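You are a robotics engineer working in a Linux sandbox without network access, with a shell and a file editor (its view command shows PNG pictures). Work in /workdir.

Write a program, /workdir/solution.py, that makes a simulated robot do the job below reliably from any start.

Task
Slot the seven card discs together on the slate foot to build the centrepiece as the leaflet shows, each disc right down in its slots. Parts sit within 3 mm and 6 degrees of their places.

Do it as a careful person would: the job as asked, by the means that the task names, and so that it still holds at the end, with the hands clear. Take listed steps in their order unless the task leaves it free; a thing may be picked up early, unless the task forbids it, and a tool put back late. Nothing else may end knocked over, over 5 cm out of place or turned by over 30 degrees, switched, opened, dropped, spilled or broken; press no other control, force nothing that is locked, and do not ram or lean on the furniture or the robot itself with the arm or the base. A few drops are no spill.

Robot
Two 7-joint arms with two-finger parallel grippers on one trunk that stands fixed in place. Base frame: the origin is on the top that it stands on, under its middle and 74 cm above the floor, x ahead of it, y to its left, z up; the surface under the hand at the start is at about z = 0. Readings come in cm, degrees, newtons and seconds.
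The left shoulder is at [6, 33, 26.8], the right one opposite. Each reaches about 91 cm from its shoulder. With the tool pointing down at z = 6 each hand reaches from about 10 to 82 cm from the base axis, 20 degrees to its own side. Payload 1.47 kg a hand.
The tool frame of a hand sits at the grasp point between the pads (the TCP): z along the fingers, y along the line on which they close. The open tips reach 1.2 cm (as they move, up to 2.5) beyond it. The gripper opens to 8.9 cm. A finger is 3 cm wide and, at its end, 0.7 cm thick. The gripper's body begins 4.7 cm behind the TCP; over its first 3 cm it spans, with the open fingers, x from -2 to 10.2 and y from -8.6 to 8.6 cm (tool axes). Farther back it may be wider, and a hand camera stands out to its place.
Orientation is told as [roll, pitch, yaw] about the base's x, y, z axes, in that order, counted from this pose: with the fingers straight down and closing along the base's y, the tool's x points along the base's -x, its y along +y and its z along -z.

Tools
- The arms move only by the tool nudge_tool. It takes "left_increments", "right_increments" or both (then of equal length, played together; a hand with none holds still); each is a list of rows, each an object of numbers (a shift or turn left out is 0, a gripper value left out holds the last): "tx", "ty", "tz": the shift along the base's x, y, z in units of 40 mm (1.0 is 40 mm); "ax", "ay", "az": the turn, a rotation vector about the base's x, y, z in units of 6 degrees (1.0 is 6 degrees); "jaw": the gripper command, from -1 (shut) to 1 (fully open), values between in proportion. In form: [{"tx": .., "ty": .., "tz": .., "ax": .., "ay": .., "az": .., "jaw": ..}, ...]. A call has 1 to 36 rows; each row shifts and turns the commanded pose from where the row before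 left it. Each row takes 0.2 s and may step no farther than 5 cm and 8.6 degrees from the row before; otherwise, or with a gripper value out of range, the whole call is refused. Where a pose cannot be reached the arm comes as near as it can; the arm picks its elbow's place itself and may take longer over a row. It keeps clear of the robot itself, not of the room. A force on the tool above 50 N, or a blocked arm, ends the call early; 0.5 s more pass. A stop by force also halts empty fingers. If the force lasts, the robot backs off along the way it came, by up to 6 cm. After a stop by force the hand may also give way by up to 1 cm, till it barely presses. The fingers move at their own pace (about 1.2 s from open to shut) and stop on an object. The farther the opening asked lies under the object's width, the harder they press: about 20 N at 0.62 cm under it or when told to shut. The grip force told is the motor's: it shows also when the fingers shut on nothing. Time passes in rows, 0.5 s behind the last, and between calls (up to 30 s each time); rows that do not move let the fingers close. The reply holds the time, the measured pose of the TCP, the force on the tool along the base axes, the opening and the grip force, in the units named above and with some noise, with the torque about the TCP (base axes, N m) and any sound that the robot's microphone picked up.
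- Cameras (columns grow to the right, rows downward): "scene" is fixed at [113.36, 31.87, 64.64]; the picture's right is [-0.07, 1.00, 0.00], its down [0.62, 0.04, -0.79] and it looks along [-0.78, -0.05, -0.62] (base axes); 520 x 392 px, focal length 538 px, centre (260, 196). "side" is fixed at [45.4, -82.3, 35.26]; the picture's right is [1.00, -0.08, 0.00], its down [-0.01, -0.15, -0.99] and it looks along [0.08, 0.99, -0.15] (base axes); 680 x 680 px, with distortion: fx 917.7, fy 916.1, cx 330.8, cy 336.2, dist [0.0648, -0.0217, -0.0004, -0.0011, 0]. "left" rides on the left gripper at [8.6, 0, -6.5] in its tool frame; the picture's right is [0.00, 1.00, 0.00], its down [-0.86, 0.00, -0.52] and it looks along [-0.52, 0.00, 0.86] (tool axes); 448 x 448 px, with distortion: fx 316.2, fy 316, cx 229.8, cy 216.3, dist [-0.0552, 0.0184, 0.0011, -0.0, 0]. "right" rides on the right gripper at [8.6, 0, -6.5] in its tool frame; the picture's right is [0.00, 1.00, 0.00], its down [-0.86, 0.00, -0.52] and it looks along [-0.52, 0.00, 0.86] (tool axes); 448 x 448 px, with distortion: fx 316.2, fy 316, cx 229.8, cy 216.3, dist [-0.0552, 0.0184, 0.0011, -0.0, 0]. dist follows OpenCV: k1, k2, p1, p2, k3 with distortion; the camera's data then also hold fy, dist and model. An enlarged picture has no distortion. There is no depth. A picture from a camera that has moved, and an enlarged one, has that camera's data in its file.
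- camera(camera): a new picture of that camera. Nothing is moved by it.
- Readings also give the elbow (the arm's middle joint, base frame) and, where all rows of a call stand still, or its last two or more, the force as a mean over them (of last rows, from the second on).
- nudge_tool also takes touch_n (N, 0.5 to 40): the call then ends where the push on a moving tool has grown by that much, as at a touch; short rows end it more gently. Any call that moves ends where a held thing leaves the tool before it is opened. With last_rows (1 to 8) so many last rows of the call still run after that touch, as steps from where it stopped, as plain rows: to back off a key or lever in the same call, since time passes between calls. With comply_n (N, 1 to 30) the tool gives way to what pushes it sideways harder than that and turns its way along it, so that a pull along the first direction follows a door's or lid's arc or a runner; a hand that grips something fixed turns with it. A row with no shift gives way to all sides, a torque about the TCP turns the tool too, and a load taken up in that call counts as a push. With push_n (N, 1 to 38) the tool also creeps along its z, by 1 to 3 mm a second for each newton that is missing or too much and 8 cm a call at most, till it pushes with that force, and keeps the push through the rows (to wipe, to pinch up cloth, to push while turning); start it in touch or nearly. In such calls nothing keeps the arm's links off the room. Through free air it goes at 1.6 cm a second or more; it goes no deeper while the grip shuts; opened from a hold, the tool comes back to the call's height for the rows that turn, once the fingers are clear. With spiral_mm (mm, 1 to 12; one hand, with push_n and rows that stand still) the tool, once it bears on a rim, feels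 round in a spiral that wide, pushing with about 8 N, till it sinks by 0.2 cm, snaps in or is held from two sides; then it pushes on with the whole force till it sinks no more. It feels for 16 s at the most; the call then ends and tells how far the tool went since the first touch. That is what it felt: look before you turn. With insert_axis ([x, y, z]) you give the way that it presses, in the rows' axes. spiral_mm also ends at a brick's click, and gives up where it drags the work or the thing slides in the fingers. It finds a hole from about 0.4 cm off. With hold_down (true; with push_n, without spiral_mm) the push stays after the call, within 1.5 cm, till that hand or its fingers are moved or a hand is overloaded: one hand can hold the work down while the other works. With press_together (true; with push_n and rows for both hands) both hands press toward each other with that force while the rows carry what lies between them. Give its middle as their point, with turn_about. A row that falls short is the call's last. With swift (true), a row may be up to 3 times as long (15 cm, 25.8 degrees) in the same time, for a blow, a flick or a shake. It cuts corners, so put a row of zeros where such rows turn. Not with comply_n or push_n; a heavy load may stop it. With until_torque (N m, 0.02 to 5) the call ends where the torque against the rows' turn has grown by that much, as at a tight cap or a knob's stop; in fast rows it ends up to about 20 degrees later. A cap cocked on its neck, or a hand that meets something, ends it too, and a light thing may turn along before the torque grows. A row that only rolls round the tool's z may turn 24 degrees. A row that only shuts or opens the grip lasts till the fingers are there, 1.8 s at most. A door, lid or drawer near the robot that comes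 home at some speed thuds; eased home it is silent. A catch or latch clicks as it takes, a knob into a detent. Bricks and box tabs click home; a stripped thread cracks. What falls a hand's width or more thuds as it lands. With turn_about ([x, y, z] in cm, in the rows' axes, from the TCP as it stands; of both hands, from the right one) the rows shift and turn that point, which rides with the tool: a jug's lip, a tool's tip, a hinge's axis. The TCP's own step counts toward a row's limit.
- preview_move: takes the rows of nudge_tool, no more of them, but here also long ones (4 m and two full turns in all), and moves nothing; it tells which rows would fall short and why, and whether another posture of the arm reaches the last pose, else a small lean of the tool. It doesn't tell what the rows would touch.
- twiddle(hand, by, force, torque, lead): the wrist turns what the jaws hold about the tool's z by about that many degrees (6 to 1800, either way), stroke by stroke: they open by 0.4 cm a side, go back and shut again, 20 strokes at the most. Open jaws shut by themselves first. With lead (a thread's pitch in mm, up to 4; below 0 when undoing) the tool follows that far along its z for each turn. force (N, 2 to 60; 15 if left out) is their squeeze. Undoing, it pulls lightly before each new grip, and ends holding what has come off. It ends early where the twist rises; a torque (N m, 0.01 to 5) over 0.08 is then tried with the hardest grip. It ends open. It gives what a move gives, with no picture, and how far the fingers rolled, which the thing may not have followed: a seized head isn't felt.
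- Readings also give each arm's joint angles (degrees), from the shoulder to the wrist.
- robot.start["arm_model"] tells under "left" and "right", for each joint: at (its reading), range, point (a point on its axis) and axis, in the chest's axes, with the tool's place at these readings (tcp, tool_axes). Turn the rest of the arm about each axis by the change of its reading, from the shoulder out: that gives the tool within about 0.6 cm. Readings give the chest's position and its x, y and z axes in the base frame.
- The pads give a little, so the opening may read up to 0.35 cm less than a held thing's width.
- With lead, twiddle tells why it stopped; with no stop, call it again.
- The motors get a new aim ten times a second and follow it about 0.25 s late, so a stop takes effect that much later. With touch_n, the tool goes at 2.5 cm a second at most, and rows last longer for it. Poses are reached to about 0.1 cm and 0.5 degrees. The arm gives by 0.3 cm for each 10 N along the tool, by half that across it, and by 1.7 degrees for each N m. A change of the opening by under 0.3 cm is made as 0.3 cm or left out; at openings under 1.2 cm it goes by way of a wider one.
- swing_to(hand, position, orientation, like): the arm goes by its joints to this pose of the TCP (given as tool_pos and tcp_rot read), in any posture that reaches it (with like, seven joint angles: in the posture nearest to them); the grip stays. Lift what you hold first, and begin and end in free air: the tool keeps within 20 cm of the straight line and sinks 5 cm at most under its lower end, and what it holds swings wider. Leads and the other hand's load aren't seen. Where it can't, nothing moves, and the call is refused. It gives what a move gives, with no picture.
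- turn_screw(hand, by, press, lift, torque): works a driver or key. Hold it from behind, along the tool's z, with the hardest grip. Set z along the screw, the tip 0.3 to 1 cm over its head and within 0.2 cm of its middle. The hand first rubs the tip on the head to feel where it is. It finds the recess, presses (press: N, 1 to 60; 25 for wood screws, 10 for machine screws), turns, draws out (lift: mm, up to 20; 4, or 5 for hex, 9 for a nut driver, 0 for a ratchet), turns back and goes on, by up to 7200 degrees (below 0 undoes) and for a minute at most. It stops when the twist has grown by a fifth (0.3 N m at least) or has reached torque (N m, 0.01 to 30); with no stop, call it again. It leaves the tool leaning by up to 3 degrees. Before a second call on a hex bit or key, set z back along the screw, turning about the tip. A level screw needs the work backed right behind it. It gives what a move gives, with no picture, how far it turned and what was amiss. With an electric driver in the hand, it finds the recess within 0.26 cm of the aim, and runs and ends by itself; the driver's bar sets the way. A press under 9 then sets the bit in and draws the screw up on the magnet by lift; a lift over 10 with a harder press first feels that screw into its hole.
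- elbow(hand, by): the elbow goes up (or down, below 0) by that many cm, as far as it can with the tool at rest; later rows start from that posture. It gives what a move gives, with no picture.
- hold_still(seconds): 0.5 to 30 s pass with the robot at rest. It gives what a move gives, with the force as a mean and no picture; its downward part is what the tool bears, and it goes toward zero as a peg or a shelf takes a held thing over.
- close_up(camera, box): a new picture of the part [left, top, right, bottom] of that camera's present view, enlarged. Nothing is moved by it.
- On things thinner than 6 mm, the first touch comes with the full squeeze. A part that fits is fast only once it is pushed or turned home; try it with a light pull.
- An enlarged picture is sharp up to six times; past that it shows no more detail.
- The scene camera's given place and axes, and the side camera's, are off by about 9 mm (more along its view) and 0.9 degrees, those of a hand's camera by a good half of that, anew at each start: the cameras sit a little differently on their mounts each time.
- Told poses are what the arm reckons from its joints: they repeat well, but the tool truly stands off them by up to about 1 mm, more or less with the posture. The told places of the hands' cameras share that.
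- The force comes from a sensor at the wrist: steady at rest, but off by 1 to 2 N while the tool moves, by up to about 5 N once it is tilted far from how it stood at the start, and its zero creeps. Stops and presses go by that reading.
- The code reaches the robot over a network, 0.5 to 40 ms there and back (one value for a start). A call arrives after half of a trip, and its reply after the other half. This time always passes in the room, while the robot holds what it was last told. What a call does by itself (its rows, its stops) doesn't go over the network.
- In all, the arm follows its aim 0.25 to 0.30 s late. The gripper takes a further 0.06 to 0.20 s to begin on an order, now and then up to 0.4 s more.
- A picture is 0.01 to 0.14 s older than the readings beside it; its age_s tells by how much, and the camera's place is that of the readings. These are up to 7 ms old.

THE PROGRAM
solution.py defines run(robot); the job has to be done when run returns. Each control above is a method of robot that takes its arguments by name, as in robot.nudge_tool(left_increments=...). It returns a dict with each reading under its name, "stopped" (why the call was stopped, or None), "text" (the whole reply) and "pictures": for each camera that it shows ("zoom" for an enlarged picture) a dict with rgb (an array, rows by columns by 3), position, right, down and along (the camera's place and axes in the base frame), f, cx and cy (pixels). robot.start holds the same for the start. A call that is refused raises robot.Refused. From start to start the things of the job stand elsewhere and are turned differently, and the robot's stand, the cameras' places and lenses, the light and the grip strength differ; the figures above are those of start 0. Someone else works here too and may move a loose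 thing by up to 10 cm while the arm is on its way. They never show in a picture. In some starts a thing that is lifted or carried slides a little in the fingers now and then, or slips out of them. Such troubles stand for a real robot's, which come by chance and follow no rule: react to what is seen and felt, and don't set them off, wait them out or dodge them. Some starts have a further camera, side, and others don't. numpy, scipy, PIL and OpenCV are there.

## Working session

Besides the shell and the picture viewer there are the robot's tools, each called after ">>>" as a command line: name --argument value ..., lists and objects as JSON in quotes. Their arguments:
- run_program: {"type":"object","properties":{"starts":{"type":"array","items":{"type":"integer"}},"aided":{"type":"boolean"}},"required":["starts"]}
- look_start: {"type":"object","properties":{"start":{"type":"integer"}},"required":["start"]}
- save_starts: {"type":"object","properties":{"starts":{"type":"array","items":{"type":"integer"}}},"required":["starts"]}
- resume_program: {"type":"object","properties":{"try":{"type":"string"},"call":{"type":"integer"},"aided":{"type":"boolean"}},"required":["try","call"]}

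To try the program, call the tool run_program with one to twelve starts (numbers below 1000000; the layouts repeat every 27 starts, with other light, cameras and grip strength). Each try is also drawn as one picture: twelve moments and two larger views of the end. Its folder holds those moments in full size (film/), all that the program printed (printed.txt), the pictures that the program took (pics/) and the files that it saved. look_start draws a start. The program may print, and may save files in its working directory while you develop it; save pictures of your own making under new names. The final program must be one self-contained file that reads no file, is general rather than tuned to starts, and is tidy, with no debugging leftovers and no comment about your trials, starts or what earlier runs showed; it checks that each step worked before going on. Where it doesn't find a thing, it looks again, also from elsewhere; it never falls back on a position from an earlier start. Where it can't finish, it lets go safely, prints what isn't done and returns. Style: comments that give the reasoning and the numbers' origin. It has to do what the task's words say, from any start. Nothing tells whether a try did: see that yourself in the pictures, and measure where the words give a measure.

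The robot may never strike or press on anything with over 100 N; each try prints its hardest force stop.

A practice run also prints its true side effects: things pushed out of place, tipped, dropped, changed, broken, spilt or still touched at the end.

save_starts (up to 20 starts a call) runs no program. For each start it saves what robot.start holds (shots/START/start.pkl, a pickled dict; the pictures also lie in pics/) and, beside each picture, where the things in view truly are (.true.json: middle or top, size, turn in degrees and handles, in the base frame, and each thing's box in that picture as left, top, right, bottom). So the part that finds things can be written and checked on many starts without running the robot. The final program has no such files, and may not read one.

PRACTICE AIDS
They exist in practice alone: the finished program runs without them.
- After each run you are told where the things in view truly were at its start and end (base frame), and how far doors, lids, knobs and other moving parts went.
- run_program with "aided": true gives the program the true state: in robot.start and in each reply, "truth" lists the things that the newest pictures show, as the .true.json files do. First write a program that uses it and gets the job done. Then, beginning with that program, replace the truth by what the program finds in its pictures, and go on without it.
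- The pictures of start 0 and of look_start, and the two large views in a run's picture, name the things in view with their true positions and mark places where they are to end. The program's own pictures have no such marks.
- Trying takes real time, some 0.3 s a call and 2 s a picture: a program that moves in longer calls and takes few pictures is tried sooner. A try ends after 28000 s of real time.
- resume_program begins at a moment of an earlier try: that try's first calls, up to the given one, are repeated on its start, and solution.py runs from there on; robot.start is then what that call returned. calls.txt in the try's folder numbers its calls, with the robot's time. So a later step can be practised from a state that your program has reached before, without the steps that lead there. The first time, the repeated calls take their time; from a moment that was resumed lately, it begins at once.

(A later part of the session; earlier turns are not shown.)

```bash
cd /workdir && cat src/a_head.py src/b_shapes.py src/c_arm.py
```

```text
"""Build the slotted-disc centrepiece on its slate foot.

The foot, the racks and the leaflet are found by their colours, and then placed exactly by laying
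their outlines on the edges in the hand cameras' pictures.  Each disc in the leaflet's order is
taken by its faces, measured in the fingers, lined up over its slots, lowered until it is felt to
be down, and checked in a new picture.  A step that fails raises a Trouble; what is known of the
things is then put right, and the next step is chosen afresh.  That way a thing that was moved is
looked for again, and a disc that was dropped is searched for and picked up from where it lies.

Lengths are in cm, angles in degrees, poses are 4x4 matrices in the robot's base frame.
"""
import contextlib
import heapq
import itertools
import math
from collections import namedtuple

import cv2
import numpy as np
from scipy.optimize import least_squares, linear_sum_assignment
from scipy.spatial import ConvexHull, HalfspaceIntersection
from scipy.spatial.distance import cdist
from scipy.spatial.transform import Rotation

HANDS = ("left", "right")
RANDOM = np.random.default_rng(0)


class Trouble(Exception):
    """A step that did not work out."""


class NoWay(Trouble):
    """An arm cannot get to where it is wanted."""


class Bump(Trouble):
    """An arm has met something where the way should have been clear."""


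class Missing(Trouble):
    """A thing has to be looked for again."""

    def __init__(self, thing, why="is not where it was"):
        super().__init__(f"the {thing.name} {why}")
        self.thing = thing


class Astray(Trouble):
    """A disc is neither in its rack, nor in the fingers, nor in its seat."""

    def __init__(self, disc, near, how):
        super().__init__(f"a {disc.colour} disc {how}")
        self.disc, self.near = disc, near


# ---------------------------------------------------------------- poses

def pose(x=0.0, y=0.0, z=0.0, yaw=0.0, spin=0.0, lean=0.0):
    """A shift, then turns about z (yaw), the new x (lean) and the new y (spin)."""
    T = np.eye(4)
    T[:3, :3] = Rotation.from_euler("ZXY", [yaw, lean, spin], degrees=True).as_matrix()
    T[:3, 3] = x, y, z
    return T


def angles(T):
    """The yaw, spin and lean of a pose."""
    yaw, lean, spin = Rotation.from_matrix(T[:3, :3]).as_euler("ZXY", degrees=True)
    return yaw, spin, lean


def twist(v):
    """The pose for a shift v[:3] and a rotation vector v[3:]."""
    T = np.eye(4)
    T[:3, :3] = cv2.Rodrigues(np.radians(np.asarray(v[3:], float)))[0]
    T[:3, 3] = v[:3]
    return T


def rotvec(R):
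    return Rotation.from_matrix(R[:3, :3]).as_rotvec(degrees=True)


def apart(A, B):
    """By how many degrees two poses are turned against each other."""
    return np.linalg.norm(rotvec(A @ inv(B)))


def inv(T):
    return np.linalg.inv(T)


def carry(T, points):
    return np.asarray(points, float) @ T[:3, :3].T + T[:3, 3]


def unit(v):
    return v / np.maximum(np.linalg.norm(v, axis=-1, keepdims=True), 1e-12)


def wrap(angle, period=360.0):
    return (angle + period / 2) % period - period / 2


DOWN = np.diag([-1.0, 1.0, -1.0, 1.0])      # the tool's axes at roll = pitch = yaw = 0


# ---------------------------------------------------------------- the parts' shapes

# Sizes of the kit, measured in enlarged pictures.
RADIUS, THICK = 3.5, 0.25       # a disc; the foot's two brass fins are halves of one
HALF_SPAN = 2.0                 # a slot's distance from the disc's upright middle line
ROOTS = {HALF_SPAN: 1.8, 0.0: 2.2}      # how far from the disc's level middle line a slot ends, by its place
SLOT_HALF = 0.15
FLARE_HALF, FLARE_DEPTH = 0.30, 0.33
FOOT_RADIUS, FOOT_TOP = 6.0, 2.0
RACK_WIDTH, RACK_TOP, RACK_PITCH, RACK_END = 7.0, 1.6, 5.5, 2.0
RACK_DISC_Z = 4.2               # height of a disc's middle while it stands in a rack


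class Plate:
    """An outline in the x-z plane, anticlockwise, made thick along y."""

    def __init__(self, outline, thick, spacing=0.12):
        self.half = thick / 2
        a = np.array(outline, float)
        step = np.roll(a, -1, 0) - a
        ahead = np.insert(unit(step), 1, 0, axis=1)
        across = np.array([0.0, 1.0, 0.0])
        outward = np.cross(across, ahead)
        edges = []              # point, direction, the two faces that meet there, whether they form a corner
        for i, (x, z) in enumerate(a):
            count = max(1, round(math.hypot(*step[i]) / spacing))
            for s, side in itertools.product((np.arange(count) + 0.5) / count, (-1, 1)):
                point = x + s * step[i, 0], side * self.half, z + s * step[i, 1]
                edges.append((point, ahead[i], side * across, outward[i], True))
            count = max(2, round(thick / spacing))
            for s in (np.arange(count) + 1.0) / (count + 1) - 0.5:
                edges.append(((x, s * thick, z), across, outward[i - 1], outward[i], outward[i - 1] @ outward[i] < 0.9))
        self.points, self.directions, self.face_a, self.face_b, self.sharp = (np.array(e) for e in zip(*edges))
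        self.low, self.high = np.insert(a.min(0), 1, -self.half), np.insert(a.max(0), 1, self.half)
        self.cell = np.ptp(a, axis=0).max() / 700
        self.solid = np.zeros((702, 702), np.uint8)
        cv2.fillPoly(self.solid, [np.rint((a - a.min(0)) / self.cell).astype(np.int32)], 1)
        self.solid = cv2.erode(self.solid, np.ones((3, 3)))

    def hides(self, eye, points):
        """Which points lie behind this plate as seen from the eye (all in the plate's frame)."""
        ray = points - eye
        ray[np.abs(ray) < 1e-9] = 1e-9
        ends = (self.low + 0.005 - eye) / ray, (self.high - 0.005 - eye) / ray
        enter = np.maximum(np.minimum(*ends).max(1), 0)
        leave = np.minimum(np.maximum(*ends).min(1), 1 - 0.03 / np.linalg.norm(ray, axis=1))
        hidden = enter < leave
        t = np.linspace(enter[hidden], leave[hidden], 9)
        at = np.rint((eye + t[..., None] * ray[hidden] - self.low) / self.cell).astype(int)
        hidden[hidden] = self.solid[at[..., 2], at[..., 0]].any(0)
        return hidden

    def showing(self, eye):
        """Which edge points lie on an outline or on a corner that faces the eye."""
        a, b = (np.sum((eye - self.points) * face, 1) > 0 for face in (self.face_a, self.face_b))
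        return (a != b) | (a & self.sharp)


def rim(x):
    """Height of a disc's rim above its middle at x."""
    return math.sqrt(RADIUS ** 2 - x * x)


def half_outline(slots):
    """The upper half of a disc, from right to left, with a flared slot at each x in slots."""
    def arc(x0, x1):
        a0, a1 = math.acos(x0 / RADIUS), math.acos(x1 / RADIUS)
        return [(RADIUS * math.cos(a), RADIUS * math.sin(a)) for a in np.linspace(a0, a1, 2 + int((a1 - a0) / 0.04))]

    points, start = [], RADIUS
    for x in sorted(slots, reverse=True):
        neck = rim(x) - FLARE_DEPTH
        walls = []
        for side in (1, -1):
            wall = [(x + side * SLOT_HALF, ROOTS[abs(x)]), (x + side * SLOT_HALF, neck)]
            # The flare widens until it meets the rim, or else goes on straight up to it.
            flare = np.linspace(wall[1], (x + side * FLARE_HALF, rim(x)), 60)
            end_x, end_z = flare[np.hypot(*flare.T) < RADIUS][-1]
            if rim(end_x) - end_z > 0.02:
                wall.append((end_x, end_z))
            walls.append(wall + [(end_x, rim(end_x))])
        points += arc(start, walls[0][-1][0])[:-1] + walls[0][::-1] + walls[1][:-1]
        start = walls[1][-1][0]
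    return points + arc(start, -RADIUS)


def disc_plate(top_slots):
    lower = [(-x, -z) for x, z in half_outline((-HALF_SPAN, HALF_SPAN))]
    return Plate(half_outline(top_slots)[:-1] + lower[:-1], THICK)


def box_plate(x0, x1, z0, z1, thick, spacing=0.3):
    return Plate([(x0, z0), (x1, z0), (x1, z1), (x0, z1)], thick, spacing)


def round_plate(radius, thick, spacing):
    a = np.linspace(0, 2 * math.pi, round(2 * math.pi * radius / spacing), endpoint=False)
    return Plate(radius * np.c_[np.cos(a), np.sin(a)], thick, spacing)


PAIR = (-HALF_SPAN, HALF_SPAN)
DISC = {"pink": disc_plate(PAIR), "grey": disc_plate(PAIR), "green": disc_plate((0.0,)), "gold": disc_plate(())}
FIN = Plate(half_outline(PAIR), THICK)
BLANK = round_plate(RADIUS, THICK, 0.14)        # a disc without slots, for when its spin is not known
SLATE = round_plate(FOOT_RADIUS, FOOT_TOP, 0.6)

LEVELS = ("pink", "pink", "grey", "grey", "green", "green", "gold")      # the leaflet's order
LEAFLET_WIDTH, LEAFLET_TOP = 42.0, 26.5
LEAFLET_FRONT, LEAFLET_RIDGE, LEAFLET_BACK = -9.65, 3.75, 9.65          # along its y; it faces -y


def seats():
    """Where the discs belong, in the foot's frame: each level across the last, root on root."""
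    found, z = [], FOOT_TOP
    for level in range(3):
        z += 2 * ROOTS[HALF_SPAN]
        found += [pose(z=z, yaw=90 * (level + 1)) @ pose(y=side) for side in PAIR]
    return found + [pose(z=z + ROOTS[0] + ROOTS[HALF_SPAN])]


def symmetries(colour):
    """The turns that leave a disc as it was; pink and grey ones are slotted alike above and below."""
    flips = [pose(), pose(yaw=180)]
    return flips + [flip @ pose(spin=180) for flip in flips if colour in ("pink", "grey")]


# A solid is a pose with half sizes: three for a box, or radius and half thickness for a cylinder along y.
DISC_SOLID = (RADIUS, THICK / 2)


def upright(x, y, radius, height):
    """A cylinder that stands on the table."""
    return pose(x, y, height / 2, lean=90), (radius, height / 2)


def grown(solids, margin):
    return [(T, np.add(half, margin)) for T, half in solids]


def distance(points, solids):
    """How far points lie from the nearest solid; below 0 inside one."""
    found = np.full(points.shape[:-1], np.inf)
    for T, half in solids:
        offsets = np.abs((points - T[:3, 3]) @ T[:3, :3])
        if len(half) == 2:
            offsets = np.stack([np.hypot(offsets[..., 0], offsets[..., 2]), offsets[..., 1]], axis=-1)
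        beyond = offsets - half
        found = np.minimum(found, np.linalg.norm(np.maximum(beyond, 0), axis=-1) + np.minimum(beyond.max(-1), 0))
    return found


def ring(radius, count, y=0.0):
    """Points on a circle about y."""
    a = np.arange(count) * 2 * math.pi / count
    return np.c_[radius * np.sin(a), np.full(count, y), radius * np.cos(a)]


def corners(solids):
    """Points that span the solids."""
    def span(half):
        if len(half) == 3:
            return np.array(list(itertools.product((-1, 1), repeat=3))) * half
        return np.vstack([ring(half[0], 20, y) for y in (-half[1], half[1])])

    return np.vstack([carry(T, span(half)) for T, half in solids])


class Part:
    """A plate that belongs to a thing."""

    def __init__(self, plate, place, colour=None):
        self.plate, self.place, self.colour = plate, place, colour


class Thing:
    """Something that stands on the table; T is its pose, or None while that is not known."""

    def __init__(self, name, parts, bodies=(), screens=()):
        self.name, self.parts, self.T = name, parts, None
        self.bodies = bodies        # (place, half sizes, paint) of the solids that are no discs
        self.screens = list(screens)    # parts that hide others, but whose own edges are too faint or unsure to go by

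    def laid_out(self, T=None):
        return [(part.plate, (self.T if T is None else T) @ part.place) for part in self.parts]

    def plates(self, without=None):
        return [(part.plate, self.T @ part.place) for part in self.parts + self.screens if part is not without]

    def discs(self):
        return [part for part in self.parts + self.screens if part.colour]

    def remove(self, disc):
        self.parts, self.screens = ([part for part in parts if part is not disc] for parts in (self.parts, self.screens))

    def painted_solids(self, T=None, without=None):
        own = [*self.bodies, *((disc.place, DISC_SOLID, disc.colour) for disc in self.discs() if disc is not without)]
        return [((self.T if T is None else T) @ place, half, paint) for place, half, paint in own]

    def solids(self, T=None, without=None):
        return [solid[:2] for solid in self.painted_solids(T, without)]

    def outline(self):
        """Boxes round the parts whose edges are fitted."""
        return [(T @ pose(*(plate.high + plate.low) / 2), (plate.high - plate.low) / 2) for plate, T in self.laid_out()]

    def top(self):
        return corners(self.solids())[:, 2].max()

    def ledges(self):
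        """Poses along its low edges that a disc can lean on, with x pointing outwards."""
        return []


class Tower(Thing):
    """The foot and the discs that are on it so far."""

    least_support = 0.55        # the share of its edges that a picture has to show if it is there

    def __init__(self):
        fins = [Part(FIN, pose(y=side, z=FOOT_TOP)) for side in PAIR]
        slate = Part(SLATE, pose(z=FOOT_TOP / 2, lean=90))
        bodies = [(fin.place, DISC_SOLID, "brass") for fin in fins] + [(slate.place, (FOOT_RADIUS, FOOT_TOP / 2), "slate")]
        super().__init__("foot", fins, bodies, [slate])

    def ledges(self):
        return [self.T @ pose(yaw=yaw) @ pose(FOOT_RADIUS, 0, FOOT_TOP) for yaw in range(0, 360, 20)]

    def put_on(self, disc, seat):
        """A new disc only counts as a screen, until it is seen to be seated."""
        disc.place = seat
        self.screens.append(disc)

    def unchecked(self):
        return [part for part in self.screens if part.colour]

    def free_seats(self):
        """The empty seats of the lowest level that has any."""
        empty = [seat for seat in seats() if all(np.linalg.norm((seat - disc.place)[:3, 3]) > 1 for disc in self.discs())]
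        return [seat for seat in empty if seat[2, 3] < empty[0][2, 3] + 1]

    def bearers(self, seat):
        """The two parts that a seat rests on."""
        return [part for part in self.parts if part.place[2, 3] < seat[2, 3] - 1][-2:]


class Rack(Thing):
    """A board with a row of grooves, along its y, for the discs."""

    least_support = 0.4         # the board's own edges are faint

    def __init__(self, count):
        self.length = RACK_PITCH * (count - 1) + 2 * RACK_END
        board = Part(box_plate(-RACK_WIDTH / 2, RACK_WIDTH / 2, 0, RACK_TOP, self.length), pose())
        # Until their colours are known the discs are taken as plain ones.
        discs = [Part(DISC["gold"], pose(y=RACK_PITCH * (i - (count - 1) / 2), z=RACK_DISC_Z), "gold") for i in range(count)]
        super().__init__(f"rack for {count}", [board] + discs,
                         [(pose(z=RACK_TOP / 2), (RACK_WIDTH / 2, self.length / 2, RACK_TOP / 2), "wood")])

    def ledges(self):
        span = self.length / 2 - RACK_END - RACK_PITCH / 2
        half = [pose(RACK_WIDTH / 2, y, RACK_TOP) for y in np.arange(-span, span + 1, RACK_PITCH / 2)]
        half.append(pose(0, self.length / 2, RACK_TOP, 90))
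        return [self.T @ pose(yaw=yaw) @ ledge for yaw in (0, 180) for ledge in half]


class Leaflet(Thing):
    """A card folded like a tent."""

    def __init__(self):
        side = [(LEAFLET_FRONT, 0), (LEAFLET_BACK, 0), (LEAFLET_RIDGE, LEAFLET_TOP)]
        # Two panels, each taken 2 cm thicker and larger than it is, as its place is only known roughly.
        panels = [(pose(y=(foot + LEAFLET_RIDGE) / 2, z=LEAFLET_TOP / 2,
                        lean=math.degrees(math.atan2(foot - LEAFLET_RIDGE, LEAFLET_TOP))),
                   (LEAFLET_WIDTH / 2 + 1, 1, math.hypot(foot - LEAFLET_RIDGE, LEAFLET_TOP) / 2 + 1), "paper")
                  for foot in (LEAFLET_FRONT, LEAFLET_BACK)]
        super().__init__("leaflet", [Part(Plate(side, LEAFLET_WIDTH, 1.0), pose(yaw=90))], panels)


class Stray(Thing):
    """A disc that has got loose; it may lie, lean or stand anyhow."""

    def __init__(self, disc, near, T=None):
        disc.place = pose()
        super().__init__(f"loose {disc.colour} disc", [disc])
        self.near, self.T = near, T     # near: where it was last known to be


def seated(disc, offset):
    """Whether a disc's pose in a seat's frame is within the task's 3 mm and 6 degrees, less what pictures may be off."""
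    turned = min(apart(offset, same) for same in symmetries(disc.colour))
    return np.linalg.norm(offset[:3, 3]) < 0.25 and turned < 5


# ---------------------------------------------------------------- the arms' geometry

def balls(a, b, radius, count):
    """Spheres (x, y, z, radius) strung from a to b."""
    return [(*p, radius) for p in np.linspace(a, b, count)]


# Points on the seven joint axes and the TCP, from the shoulder, with all joints at zero
# (robot.start["arm_model"] turned back to zero).  Joints 1, 3, 5, 7 then turn about z and
# the others about y; the left arm is the right one's mirror image.
JOINTS = np.array([[0, 0, 0], [0, 0, 0], [0, 0, 29.3], [5.25, 0, 29.3],
                   [-2.5, 0, 63.55], [-2.5, 0, 63.55], [-10.1, 0, 73.25]])
TCP_AT_ZERO = pose(-10.1, 0, 88.24, yaw=180)
# Spheres that cover the column and links 1 to 6 in that posture, sized from the arm's outlines in pictures.
LINK_BALLS = [balls((0, 0, -20), (0, 0, -11), 5.0, 3) + [(0, 0, -26.8, 7.0), (-6.5, 0, -23.5, 3.0)],
              [(0, 0, -6.5, 5.2), (0, -2.3, 0, 5.4)],
              balls((0, 7.5, 0), (0, 7.5, 11.3), 5.4, 3) + balls((0, 0, 10), (0, 0, 18), 5.0, 2),
              [(0, 1, 26, 5.0), (5.25, 2.3, 29.3, 5.2)],
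              balls((5.25, -6.6, 29.3), (-2.5, -6.6, 37.5), 5.0, 3) + [(-2.5, -5, 44, 4.8)]
              + balls((-2.5, 0, 40), (-2.5, 0, 47), 4.8, 2),
              [(-2.5, -2.5, 52, 4.3), (-2.5, -5, 57.5, 4.0), (-2.5, -4.8, 63.5, 4.4)],
              balls((-2.5, 0.7, 63.5), (-10.1, 0.7, 63.5), 4.5, 2) + [(-10.1, 0, 69, 4.3)]]
# The same in the tool's frame: gripper body, camera and its stalk, and the box opposite.
PALM_BALLS = (balls((0, -2, -9), (0, 2, -9), 3.8, 2) + [(0, 0, -14, 4.5)]
              + [(9.7, 0, -7.6, 2.3), (6, 0, -10.5, 1.5), (-4.7, 0, -11, 2.5)])
LOAD_BALL = (0, 0, 3.0, 4.2)      # the fingers and a disc, even one that has slid down by 1
# The trunk between the arms, in the base frame: socket, bracket and the mast leaning back.
TRUNK_BALLS = np.array([(0, 0, 3, 5), (0, 0, 8, 4.5), (5.3, 0, 11.3, 2.8), (-5, 0, 12, 4.5)]
                       + balls((-1, 0, 14), (-16, 0, 80), 2.5, 14))
FULL_OPENING = 8.9


def tip_reach(opening):
    """How far the fingertips lie beyond the TCP: on their 5.5 cm links they go from 1.2 (open) to 2.5."""
    return 1.2 + math.sqrt(5.5 ** 2 - (3.55 - (FULL_OPENING - opening) / 2) ** 2) - 4.2


def hand_balls(opening):
    """Spheres that cover a hand closely, for work between the discs: tips, pads, finger roots, links and palm."""
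    tip, pad = tip_reach(opening), opening / 2
    finger = [(x, pad + radius, tip - back, radius)
              for radius, backs, count in ((0.4, (0.4, 1.0), 5), (0.85, (1.9, 2.8), 3), (1.4, (4.4,), 2))
              for back in backs for x in np.linspace(-1, 1, count) * max(1.55 - radius, 0.5)]
    finger += balls((0, pad + 2.4, tip - 6.1), (0, 3.5, -9), 2.0, 3)[:2]
    return np.array(finger + [(x, -y, z, radius) for x, y, z, radius in finger] + PALM_BALLS)


def turn(axis, degrees):
    """Rotation matrices about x, y or z (axis 0, 1, 2) for an array of angles."""
    K = np.cross(np.eye(3), np.eye(3)[axis])
    a = np.radians(degrees)[..., None, None]
    return np.eye(3) + np.sin(a) * K + (1 - np.cos(a)) * (K @ K)


class Arm:
    """Forward and inverse kinematics of one arm, for many postures at once."""

    def __init__(self, model, chest):
        self.low, self.high = np.array(model["range"]).T
        self.shoulder = np.add(chest, model["point"][0])
        self.mirror = np.sign(model["axis"][0][2])
        self.signs = np.where(np.arange(7) % 2, 1.0, self.mirror)
        self.cover(FULL_OPENING)

    def cover(self, opening):
        """Lay out the spheres for this opening; the last one takes in the fingers and a disc in them."""
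        knuckle = opening / 2 + 2.6
        links = LINK_BALLS + [PALM_BALLS + balls((0, -knuckle, -4.7), (0, knuckle, -4.7), 2.2, 2) + [LOAD_BALL]]
        self.link = np.array([i for i, link in enumerate(links) for _ in link])
        self.local = np.array([(x, y * self.mirror, z, 1) for link in links for x, y, z, _ in link])
        self.radii = np.array([ball[3] for link in links for ball in link])

    def frames(self, q):
        """Poses of the column, links 1 to 6 and the tool: (postures, 8, 4, 4)."""
        q = np.atleast_2d(q) * self.signs
        T = np.tile(pose(*self.shoulder), (len(q), 8, 1, 1))
        for i in range(7):
            step = np.tile(np.eye(4), (len(q), 1, 1))
            step[:, :3, :3] = turn(1 if i % 2 else 2, q[:, i])
            step[:, :3, 3] = JOINTS[i] - step[:, :3, :3] @ JOINTS[i]
            T[:, i + 1] = T[:, i] @ step
        T[:, 7] = T[:, 7] @ TCP_AT_ZERO
        return T

    def tool(self, q):
        return self.frames(q)[0, 7]

    def centres(self, q):
        """Where the covering spheres are: (postures, spheres, 3)."""
        return np.einsum("nsij,sj->nsi", self.frames(q)[:, self.link, :3], self.local)

    def postures(self, T):
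        """All postures that put the tool at T, with joint 7 as the free parameter."""
        q7 = np.arange(-170.0, 170.0, 0.5)
        R6 = (T @ inv(TCP_AT_ZERO))[:3, :3] @ turn(2, -q7)
        wrist = T[:3, 3] - self.shoulder - R6 @ (TCP_AT_ZERO[:3, 3] - JOINTS[4])
        upper, fore = JOINTS[3], JOINTS[4] - JOINTS[3]
        with np.errstate(invalid="ignore"):
            # The wrist's distance from the shoulder fixes the elbow's bend.
            cos = (np.sum(wrist ** 2, 1) - upper @ upper - fore @ fore) / (2 * math.hypot(*upper) * math.hypot(*fore))
            q4 = np.degrees(np.arccos(cos) + math.atan2(upper[0], upper[2]) - math.atan2(fore[0], fore[2]))
            # The line from shoulder to wrist, seen from link 4 and from link 6, gives joints 5 and 6.
            v = turn(1, -q4) @ upper + fore
            w = np.einsum("nji,nj->ni", R6, wrist)
            bend = np.degrees(np.arcsin(-w[:, 1] / v[:, 0]))
        found = []
        for q5 in (bend, wrap(180 - bend)):
            q6 = wrap(np.degrees(np.arctan2(np.cos(np.radians(q5)) * v[:, 0], v[:, 2]) - np.arctan2(w[:, 0], w[:, 2])))
            R3 = R6 @ turn(1, -q6) @ turn(2, -q5) @ turn(1, -q4)
            for s in (1, -1):
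                q1 = np.degrees(np.arctan2(s * R3[:, 1, 2], s * R3[:, 0, 2]))
                q2 = s * np.degrees(np.arccos(np.clip(R3[:, 2, 2], -1, 1)))
                q3 = np.degrees(np.arctan2(s * R3[:, 2, 1], -s * R3[:, 2, 0]))
                found.append(np.c_[q1, q2, q3, q4, q5, q6, q7] * self.signs)
        q = np.vstack(found)
        return q[np.all((q > self.low + 3) & (q < self.high - 3), axis=1)]

    def strain(self, q):
        """How awkward postures are: twisted out of the upright plane, stretched, or near a joint's stop.

        A hand that is folded back meets the forearm from about -50 degrees of joint 6 on.
        """
        twisted = np.abs(q[:, 2]) / 15 + np.abs(wrap(q[:, 4], 180)) / 15 + 3 * (np.abs(q[:, 4]) > 90)
        stretched = np.maximum(50 - q[:, 3], 0) ** 2 / 150 + np.maximum(-15 - q[:, 5], 0) ** 2 / 15
        cramped = np.sum(np.maximum(30 - np.minimum(q - self.low, self.high - q), 0) ** 2, 1) / 150
        return twisted + stretched + cramped + np.maximum(np.abs(q[:, 6]) - 90, 0) ** 2 / 1000
```

```bash
cd /workdir && cat src/d_fit.py src/e_plan.py
```

```text
# ---------------------------------------------------------------- fitting shapes to pictures

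class View:
    """A picture, freed of lens distortion, with its camera (x right, y down, z along the view)."""

    def __init__(self, picture):
        self.f, self.centre = picture["f"], np.array([picture["cx"], picture["cy"]])
        self.rgb = np.ascontiguousarray(picture["rgb"], np.uint8)
        if "dist" in picture:
            lens = [np.array([[self.f, 0, self.centre[0] - 0.5], [0, fy, self.centre[1] - 0.5], [0, 0, 1]])
                    for fy in (picture["fy"], self.f)]
            self.rgb = cv2.undistort(self.rgb, lens[0], np.array(picture["dist"], float), None, lens[1])
        self.size = np.array(self.rgb.shape[1::-1])
        self.camera = np.eye(4)
        self.camera[:3, :3] = Rotation.from_matrix(np.c_[picture["right"], picture["down"], picture["along"]]).as_matrix()
        self.camera[:3, 3] = picture["position"]
        self.in_front = []          # (plate, pose) of things that only hide others, like the fingers
        # The square root evens out edges in shadow and in light.
        self.smooth = cv2.GaussianBlur(16 * np.sqrt(self.rgb.astype(np.float32) + 12), (0, 0), 0.9)
        self.slopes = [cv2.Sobel(self.smooth, cv2.CV_32F, dx, 1 - dx, scale=1 / 8) for dx in (1, 0)]
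        self.steepness = np.sqrt(np.sum(self.slopes[0] ** 2 + self.slopes[1] ** 2, 2)) + 1e-6
        self.grain = max(0.4, float(np.median(self.steepness)))     # most pixels lie on no edge

    def project(self, points):
        q = carry(inv(self.camera), points)
        return self.centre - 0.5 + self.f * q[..., :2] / np.maximum(q[..., 2:], 1e-3)

    def rays(self, pixels):
        return unit(np.c_[(pixels + 0.5 - self.centre) / self.f, np.ones(len(pixels))] @ self.camera[:3, :3].T)

    def inside(self, pixels, margin=3):
        return np.all((pixels >= margin) & (pixels < self.size - 1 - margin), axis=-1)

    def shadow(self, points):
        """The mask of the pixels that a convex body with these corners covers."""
        mask = np.zeros(self.rgb.shape[:2], np.uint8)
        points = points[carry(inv(self.camera), points)[:, 2] > 1]
        if len(points):
            cv2.fillConvexPoly(mask, cv2.convexHull(np.rint(self.project(points)).astype(np.int32)), 1)
        return mask

    def blank(self, spheres, solids):
        """Note which pixels are open: those off the border that show no finger and none of the robot's spheres and solids."""
        self.open = np.pad(np.ones(self.size[::-1] - 2, np.uint8), 1)
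        depths = carry(inv(self.camera), spheres[:, :3])[:, 2]
        for pixel, depth, radius in zip(self.project(spheres[:, :3]), depths, spheres[:, 3]):
            if depth > radius + 1:
                cv2.circle(self.open, np.rint(pixel).astype(int), round(self.f * radius / depth), 0, -1)
        for points in [carry(T, plate.points) for plate, T in self.in_front] + [corners([solid]) for solid in solids]:
            self.open &= 1 - self.shadow(points)

    def pixels_per_cm(self, point):
        return self.f / np.linalg.norm(point - self.camera[:3, 3])

    def edges(self, plate, T, others=()):
        """Points of a plate's edges that show here (plate's frame), and their normals in the picture."""
        eye = self.camera[:3, 3]
        index = np.flatnonzero(plate.showing(carry(inv(T), eye)))
        index = index[self.inside(self.project(carry(T, plate.points[index])))]
        for hider, where in [(plate, T), *others, *self.in_front]:
            index = index[~hider.hides(carry(inv(where), eye), carry(inv(where) @ T, plate.points[index]))]
        points = plate.points[index]
        along = self.project(carry(T, points + 0.01 * plate.directions[index])) - self.project(carry(T, points))
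        # An edge that points at the camera shrinks to nothing and has no normal.
        long_enough = np.linalg.norm(along, axis=1) > 0.002 * self.pixels_per_cm(T[:3, 3])
        return points[long_enough], unit(along[long_enough])[:, ::-1] * [1, -1]

    def certainty(self, steepness):
        """0 for a change of colour that grain could make, rising to 1 for a clear edge."""
        return np.clip((steepness - 1.6 * self.grain) / (2 + 2 * self.grain), 0, 1)

    def nearest_edge(self, pixels, normals, reach):
        """Distance along each normal to the likeliest edge, and that edge's certainty."""
        if not len(pixels):
            return np.zeros(0), np.zeros(0)
        grid = (pixels[:, None, None] + np.arange(-reach - 2, reach + 3)[:, None, None] * normals[:, None, None]
                + np.arange(-1, 2)[:, None] * (normals[:, ::-1] * [1, -1])[:, None, None]).astype(np.float32)
        colours = cv2.remap(self.smooth, grid.reshape(len(pixels), -1, 2), None, cv2.INTER_LINEAR,
                            borderMode=cv2.BORDER_REPLICATE).reshape(*grid.shape[:3], 3).mean(2)
        g = np.linalg.norm(colours[:, 2:] - colours[:, :-2], axis=2) / 2
        before, here, after = g[:, :-2], g[:, 1:-1], g[:, 2:]
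        offsets = np.arange(-reach, reach + 1) + 0.5 * (before - after) / np.minimum(before - 2 * here + after, -1e-6)
        weight = np.where((here >= before) & (here > after), self.certainty(here), 0)
        best = np.argmax(weight * np.exp(-1.5 * np.minimum(np.abs(offsets) / reach, 3) ** 2), axis=1)
        rows = np.arange(len(pixels))
        return np.where(weight[rows, best] > 0, offsets[rows, best], 0), weight[rows, best]

    def edge_maps(self, tolerance):
        """For eight directions, how much of such an edge lies within so many pixels."""
        size = 2 * int(tolerance / 2) + 1
        maps = []
        for a in np.arange(8) * math.pi / 8:
            g = np.linalg.norm(self.slopes[0] * math.cos(a) + self.slopes[1] * math.sin(a), axis=2)
            g = cv2.dilate(cv2.blur(self.certainty(g) * (g / self.steepness) ** 8, (3, 3)), np.ones((size, size)))
            maps.append(cv2.GaussianBlur(g, (0, 0), max(0.5, tolerance / 2)))
        return np.array(maps)


class Fit:
    """Lays a model on pictures.

    layout(x) gives the model as a list of (plate, pose) for parameters x that are within about
    `spread` of zero.  `others` only hide parts of it.  cameras(x), if given, moves the views too.
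    """

    def __init__(self, views, layout, spread, others=(), cameras=None):
        self.views, self.layout, self.others, self.cameras = views, layout, list(others), cameras
        self.spread = np.array(spread, float)
        self.x = np.zeros(len(spread))

    def parts(self, x):
        if self.cameras:
            for view, camera in zip(self.views, self.cameras(x)):
                view.camera = camera
        return self.layout(x)

    def linearise(self):
        """The model's edge points in all views, and how their pixels move with the parameters."""
        parts = self.parts(self.x)
        groups = [(k, i, *view.edges(plate, T, parts[:i] + parts[i + 1:] + self.others))
                  for k, view in enumerate(self.views) for i, (plate, T) in enumerate(parts)]

        def pixels(x):
            poses = [T for _, T in self.parts(x)]
            return np.vstack([self.views[k].project(carry(poses[i], points)) for k, i, points, _ in groups])

        moved = np.stack([pixels(self.x + d) for d in np.diag(self.spread / 1000)], axis=-1)
        self.pixels = pixels(self.x)
        self.slope = (moved - self.pixels[..., None]) * 1000
        self.points, self.normals = (np.vstack([g[j] for g in groups]) for j in (2, 3))
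        self.view_of, self.part_of = (np.concatenate([np.full(len(g[2]), g[j]) for g in groups]) for j in (0, 1))
        self.across = np.einsum("ni,nij->nj", self.normals, self.slope)

    def search(self, share=1.0, beam=12):
        """Try the whole range of the parameters, coarse to fine, keeping the best few at each scale."""
        self.linearise()
        if len(self.pixels) < 10:
            return self
        some = slice(None, None, 1 + len(self.pixels) // 400)
        pixels, slope, view_of = self.pixels[some], self.slope[some] * share, self.view_of[some]
        direction = np.rint(np.arctan2(*self.normals[some].T[::-1]) * 8 / math.pi).astype(int) % 8
        # Step along the combinations of parameters that move the edges independently, each by a like number of pixels.
        _, gain, axes = np.linalg.svd(self.across * share / math.sqrt(len(self.across)), full_matrices=False)
        gain, reach = np.maximum(gain, 1e-6), np.abs(axes).sum(1)
        step = 1.5
        while np.prod(2 * np.rint(gain * reach / step) + 1) > 30000:
            step *= 2
        tries, counts = np.zeros((1, len(self.x))), np.rint(gain * reach / step)
        while step > 1:
            steps = np.array(list(itertools.product(*(np.arange(-c, c + 1) for c in counts)))) * step / gain @ axes
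            tries = np.unique((tries[:, None] + steps).reshape(-1, len(self.x)).round(6), axis=0)
            tries = tries[np.abs(tries).max(1) <= max(1.15, np.abs(tries).max(1).min())]
            score = np.zeros(len(tries))
            for k, view in enumerate(self.views):
                own, maps = view_of == k, view.edge_maps(1.3 * step)
                for rows in np.array_split(np.arange(len(tries)), 1 + len(tries) // 2000):
                    moved = pixels[own] + np.moveaxis(slope[own] @ tries[rows].T, -1, 0)
                    at = np.clip(moved + 0.5, 0, view.size - 1).astype(int)
                    score[rows] += maps[direction[own], at[..., 1], at[..., 0]].sum(1)
            tries = tries[np.argsort(-score)[:beam]]
            step /= 2
            counts = np.minimum(np.rint(gain * reach / step), 1)
        self.x = self.x + tries[0] * share * self.spread
        return self

    def match(self, reach):
        self.linearise()
        self.offsets, self.weights = np.zeros((2, len(self.pixels)))
        for k, view in enumerate(self.views):
            own = self.view_of == k
            self.offsets[own], self.weights[own] = view.nearest_edge(self.pixels[own], self.normals[own], reach)
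        self.hits = (self.weights > 0.1) & (np.abs(self.offsets) < 1.3)

    def refine(self, reaches=(5, 4, 3, 2, 2)):
        """Robust least squares on the distances to the nearest edges."""
        for reach in reaches:
            self.match(reach)
            step = np.zeros(len(self.x))
            for _ in range(6):
                # Far misses belong to other edges and count for little.
                w = self.weights / (1 + ((self.across @ step - self.offsets) / (reach / 2.5)) ** 2) ** 2
                normal = (self.across.T * w) @ self.across + np.eye(len(step))
                step = np.linalg.solve(normal, (self.across.T * w) @ self.offsets - self.x / self.spread)
            self.x = self.x + step * self.spread
        self.match(2)
        return self

    def support(self, part=None, view=None):
        """The share of the showing edge points that lie on an edge of the picture."""
        own = (self.part_of == part if part is not None else True) & (self.view_of == view if view is not None else True)
        own = np.broadcast_to(own, self.weights.shape)
        return np.sum(self.hits & own) / max(own.sum(), 20)

    def least_support(self):
        return min(self.support(view=k) for k in range(len(self.views)))

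    def slot_support(self):
        """The same for the slots of a disc; it is low if few of them show."""
        slots = np.hypot(*self.points[:, ::2].T) < RADIUS - 0.08
        return np.sum(self.hits[slots]) / (np.sum(slots) + 6)

    def tally(self):
        """Edge points that are in the pictures, less those that are not: it tells one outline from another."""
        return 2 * self.hits.sum() - len(self.hits)


# ---------------------------------------------------------------- ways through free air

def room(poses, spheres, solids):
    """The least gap to the table and the solids of spheres that ride through the poses."""
    centres = np.array([carry(T, spheres[:, :3]) for T in poses])
    return np.min(np.minimum(centres[..., 2], distance(centres, solids)) - spheres[:, 3])


def above(T, solids):
    """The lowest pose over T from which a hand with a disc can swing away."""
    hand = np.array([*PALM_BALLS, LOAD_BALL])
    return next(far for far in (pose(z=rise) @ T for rise in itertools.count(3)) if room([far], hand, solids) > 2.8)


def glide(*poses):
    """Poses about 1 cm and 5 degrees apart along straight moves through the given ones."""
    found = []
    for a, b in zip(poses, poses[1:]):
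        step = np.r_[b[:3, 3] - a[:3, 3], rotvec(b @ inv(a))]
        for share in np.linspace(0, 1, 2 + int(np.abs(step / (1, 1, 1, 5, 5, 5)).max())):
            found.append(pose(*a[:3, 3]) @ twist(share * step) @ pose(*-a[:3, 3]) @ a)
    return found


def circles(spheres):
    """Points round the outlines of spheres as seen from above."""
    spheres = np.reshape(spheres, (-1, 1, 4))
    return np.reshape(spheres[..., :2] + spheres[..., 3:] * ring(1, 12)[:, ::2], (-1, 2))


def hull(points):
    return points[ConvexHull(points).vertices]


def outside(points, area):
    """How far points lie, as seen from above, beyond the sides of a convex area."""
    return (points[..., :2] @ area.equations[:, :2].T + area.equations[:, 2]).max(-1)


def shrunk(points, margin, inner):
    """The corners of the convex area round the points, drawn in by a margin; `inner` stays inside it."""
    return HalfspaceIntersection(ConvexHull(points).equations + (0, 0, margin), inner).intersections


# A hand swings to `far`, comes straight down to `near` and goes on to `work`.
Stroke = namedtuple("Stroke", "cost work near far at_work at_far", defaults=[np.inf] + 5 * [None])


class Planner:
    """Picks postures for one arm, and ways between them, that keep clear of all that is known."""

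    def __init__(self, arm, solids, spheres, area, floor, comfort, failed):
        self.arm, self.solids, self.spheres, self.area, self.floor = arm, solids, spheres, area, floor
        self.comfort = comfort      # a swing that passes closer than this to anything costs more
        self.failed = failed        # poses at which this hand's work has come to nothing
        self.top = corners(solids)[:, 2].max() if solids else 0.0

    def clearance(self, q, at_work=False):
        """Each posture's least gap to the table, the things, the other arm, the trunk and itself.

        A hand at work is left to a closer check against the table and the things.
        """
        arm = self.arm
        centres = arm.centres(q)
        own = (arm.link >= 2) & ~(at_work & (np.arange(len(arm.link)) == len(arm.link) - 1))
        points, radii = centres[:, own], arm.radii[own]
        gaps = points[..., 2] - self.floor * (arm.link[own] >= 4)
        low = points[..., 2] - radii < self.top + 6
        gaps[low] = np.minimum(gaps[low], distance(points[low], self.solids))
        gaps[:, at_work & (arm.link[own] == 7)] = np.inf
        to_robot = cdist(points.reshape(-1, 3), self.spheres[:, :3]) - self.spheres[:, 3]
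        gaps = np.minimum(gaps, to_robot.min(1).reshape(gaps.shape))
        far, near = arm.link >= 5, arm.link <= 2
        folded = np.linalg.norm(centres[:, far, None] - centres[:, None, near], axis=3) - arm.radii[near]
        return np.minimum((gaps - radii).min(1), (folded.min(2) - arm.radii[far]).min(1))

    def overhang(self, q):
        """How far each posture sticks out of the area that is known to be free of walls; below 0 if it stays inside."""
        return (outside(self.arm.centres(q), self.area) + self.arm.radii)[:, self.arm.link >= 2].max(1)

    def risk(self, q, at_work=False):
        # The robot stops of its own accord where these spheres come within about 1 cm of its other parts.
        gap, overhang = self.clearance(q, at_work), self.overhang(q)
        tight = np.maximum(5 - gap, 0) ** 2 / 2 + 20 * np.maximum(2.2 - gap, 0)
        return np.where((gap > 1) & (overhang < 0.5), tight + np.maximum(overhang + 3, 0) ** 2 / 2, np.inf)

    def posture(self, T, near=None, at_work=False):
        """The cost of the best posture for a pose of the tool, and that posture."""
        q = self.arm.postures(T)
        if not len(q):
            return np.inf, None
        cost = self.arm.strain(q)
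        if near is not None:
            cost = cost + np.abs(q - near).max(1) / 8
        # The least strained ones, and a sample of the rest in case those run into something.
        order = np.argsort(cost)
        some = np.r_[order[:4], order[4::1 + len(q) // 60]]
        cost = cost[some] + self.risk(q[some], at_work)
        return cost.min(), q[some[np.argmin(cost)]]

    def discredit(self, T):
        """What a pose costs for being like those that have failed."""
        return sum(25 * (np.linalg.norm(T - there) < 1.5) + 10 * (np.linalg.norm(T - there) < 8) for there in self.failed)

    def stroke(self, work, opening, solids, standoff=0.0):
        """The way down to a pose among the solids; its last stretch, `standoff` long, runs along the fingers."""
        near, hand = work @ pose(z=-standoff), hand_balls(opening)
        path = [work, work @ pose(z=-standoff / 2)] + [pose(z=rise) @ near for rise in (0, 1.5, 3, 5, 7, 10, 13)]
        # The parts' places are known to about a millimetre.
        gap = room(path, hand, solids)
        if gap < 0.12:
            return Stroke()
        far = above(near, self.solids)
        cost, at_work = self.posture(work, at_work=True)
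        more, at_far = self.posture(far, near=at_work) if cost < np.inf else (np.inf, None)
        if more < np.inf:
            more += self.risk(np.linspace(at_work, at_far, 6)[1:-1], at_work=True).max() / 2
        return Stroke(cost + more + 30 * max(0.5 - gap, 0) + self.discredit(work), work, near, far, at_work, at_far)

    def swing_cost(self, a, b, margin):
        """The cost of turning all joints evenly from a to b."""
        travel = np.abs(b - a).max()
        q = np.linspace(a, b, 3 + int(travel / 3))
        tool = self.arm.frames(q)[:, 7, :3, 3]
        # swing_to itself refuses to bow out by 20 cm or to sag by 5.
        bow = np.linalg.norm(tool - np.linspace(tool[0], tool[-1], len(q)), axis=1).max()
        if bow > 15 or tool[:, 2].min() < min(tool[0, 2], tool[-1, 2]) - 3.5:
            return np.inf
        gap, overhang = self.clearance(q), self.overhang(q)
        if gap.min() < margin or overhang.max() > max(overhang[0], 0) + 1:
            return np.inf
        return 1 + travel / 60 + np.sum(np.maximum(self.comfort - gap, 0) ** 2 + np.maximum(overhang + 3, 0) ** 2) / 10

    def stops(self, start, goal, shuffle):
        """Postures that a way may lead through: higher up, and more or less far out from the column."""
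        found, column = [], self.arm.shoulder[:2]
        for q, rise, pull in itertools.product((start, goal), (8, 20, 35), (0, 1)):
            T = self.arm.tool(q)
            out = T[:2, 3] - column
            found.append(self.posture(pose(*pull * (36 * unit(out) - out), rise) @ T, near=q)[1])
        found = [q for q in found if q is not None]
        ends = [start, goal] + found
        for _ in range(12 + shuffle):
            a, b = (ends[i] for i in RANDOM.integers(len(ends), size=2))
            found.append(a + (b - a) * RANDOM.uniform(0.3, 0.7) + RANDOM.normal(0, shuffle / 4, 7))
        return [q for q in found if np.all((q > self.arm.low + 3) & (q < self.arm.high - 3))]

    def way(self, start, goal, refused=()):
        """The postures to swing through, by a cheapest-first search that tests swings only when it must."""
        margin = min(2.0, self.clearance(np.array([start, goal])).min() - 0.3)
        for shuffle in (0, 40, 100):
            nodes = [start, goal] + self.stops(start, goal, shuffle)
            queue, reached = [(0.0, 0.0, True, [0])], set()
            while queue:
                _, cost, tested, path = heapq.heappop(queue)
                here = nodes[path[-1]]
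                if path[-1] in reached or (len(path) == 2 and any(np.allclose(here, q, atol=2) for q in refused)):
                    continue
                still = 0 if path[-1] == 1 else 1 + np.abs(goal - here).max() / 60
                if not tested:
                    cost += self.swing_cost(nodes[path[-2]], here, margin)
                    if cost < np.inf:
                        heapq.heappush(queue, (cost + still, cost, True, path))
                elif path[-1] == 1:
                    return [nodes[i] for i in path[1:]]
                else:
                    reached.add(path[-1])
                    for i in set(range(len(nodes))) - reached:
                        least = (2 - (i == 1)) + (np.abs(nodes[i] - here).max() + np.abs(goal - nodes[i]).max()) / 60
                        heapq.heappush(queue, (cost + least, cost, False, path + [i]))
        raise NoWay("no clear way for the arm")
```

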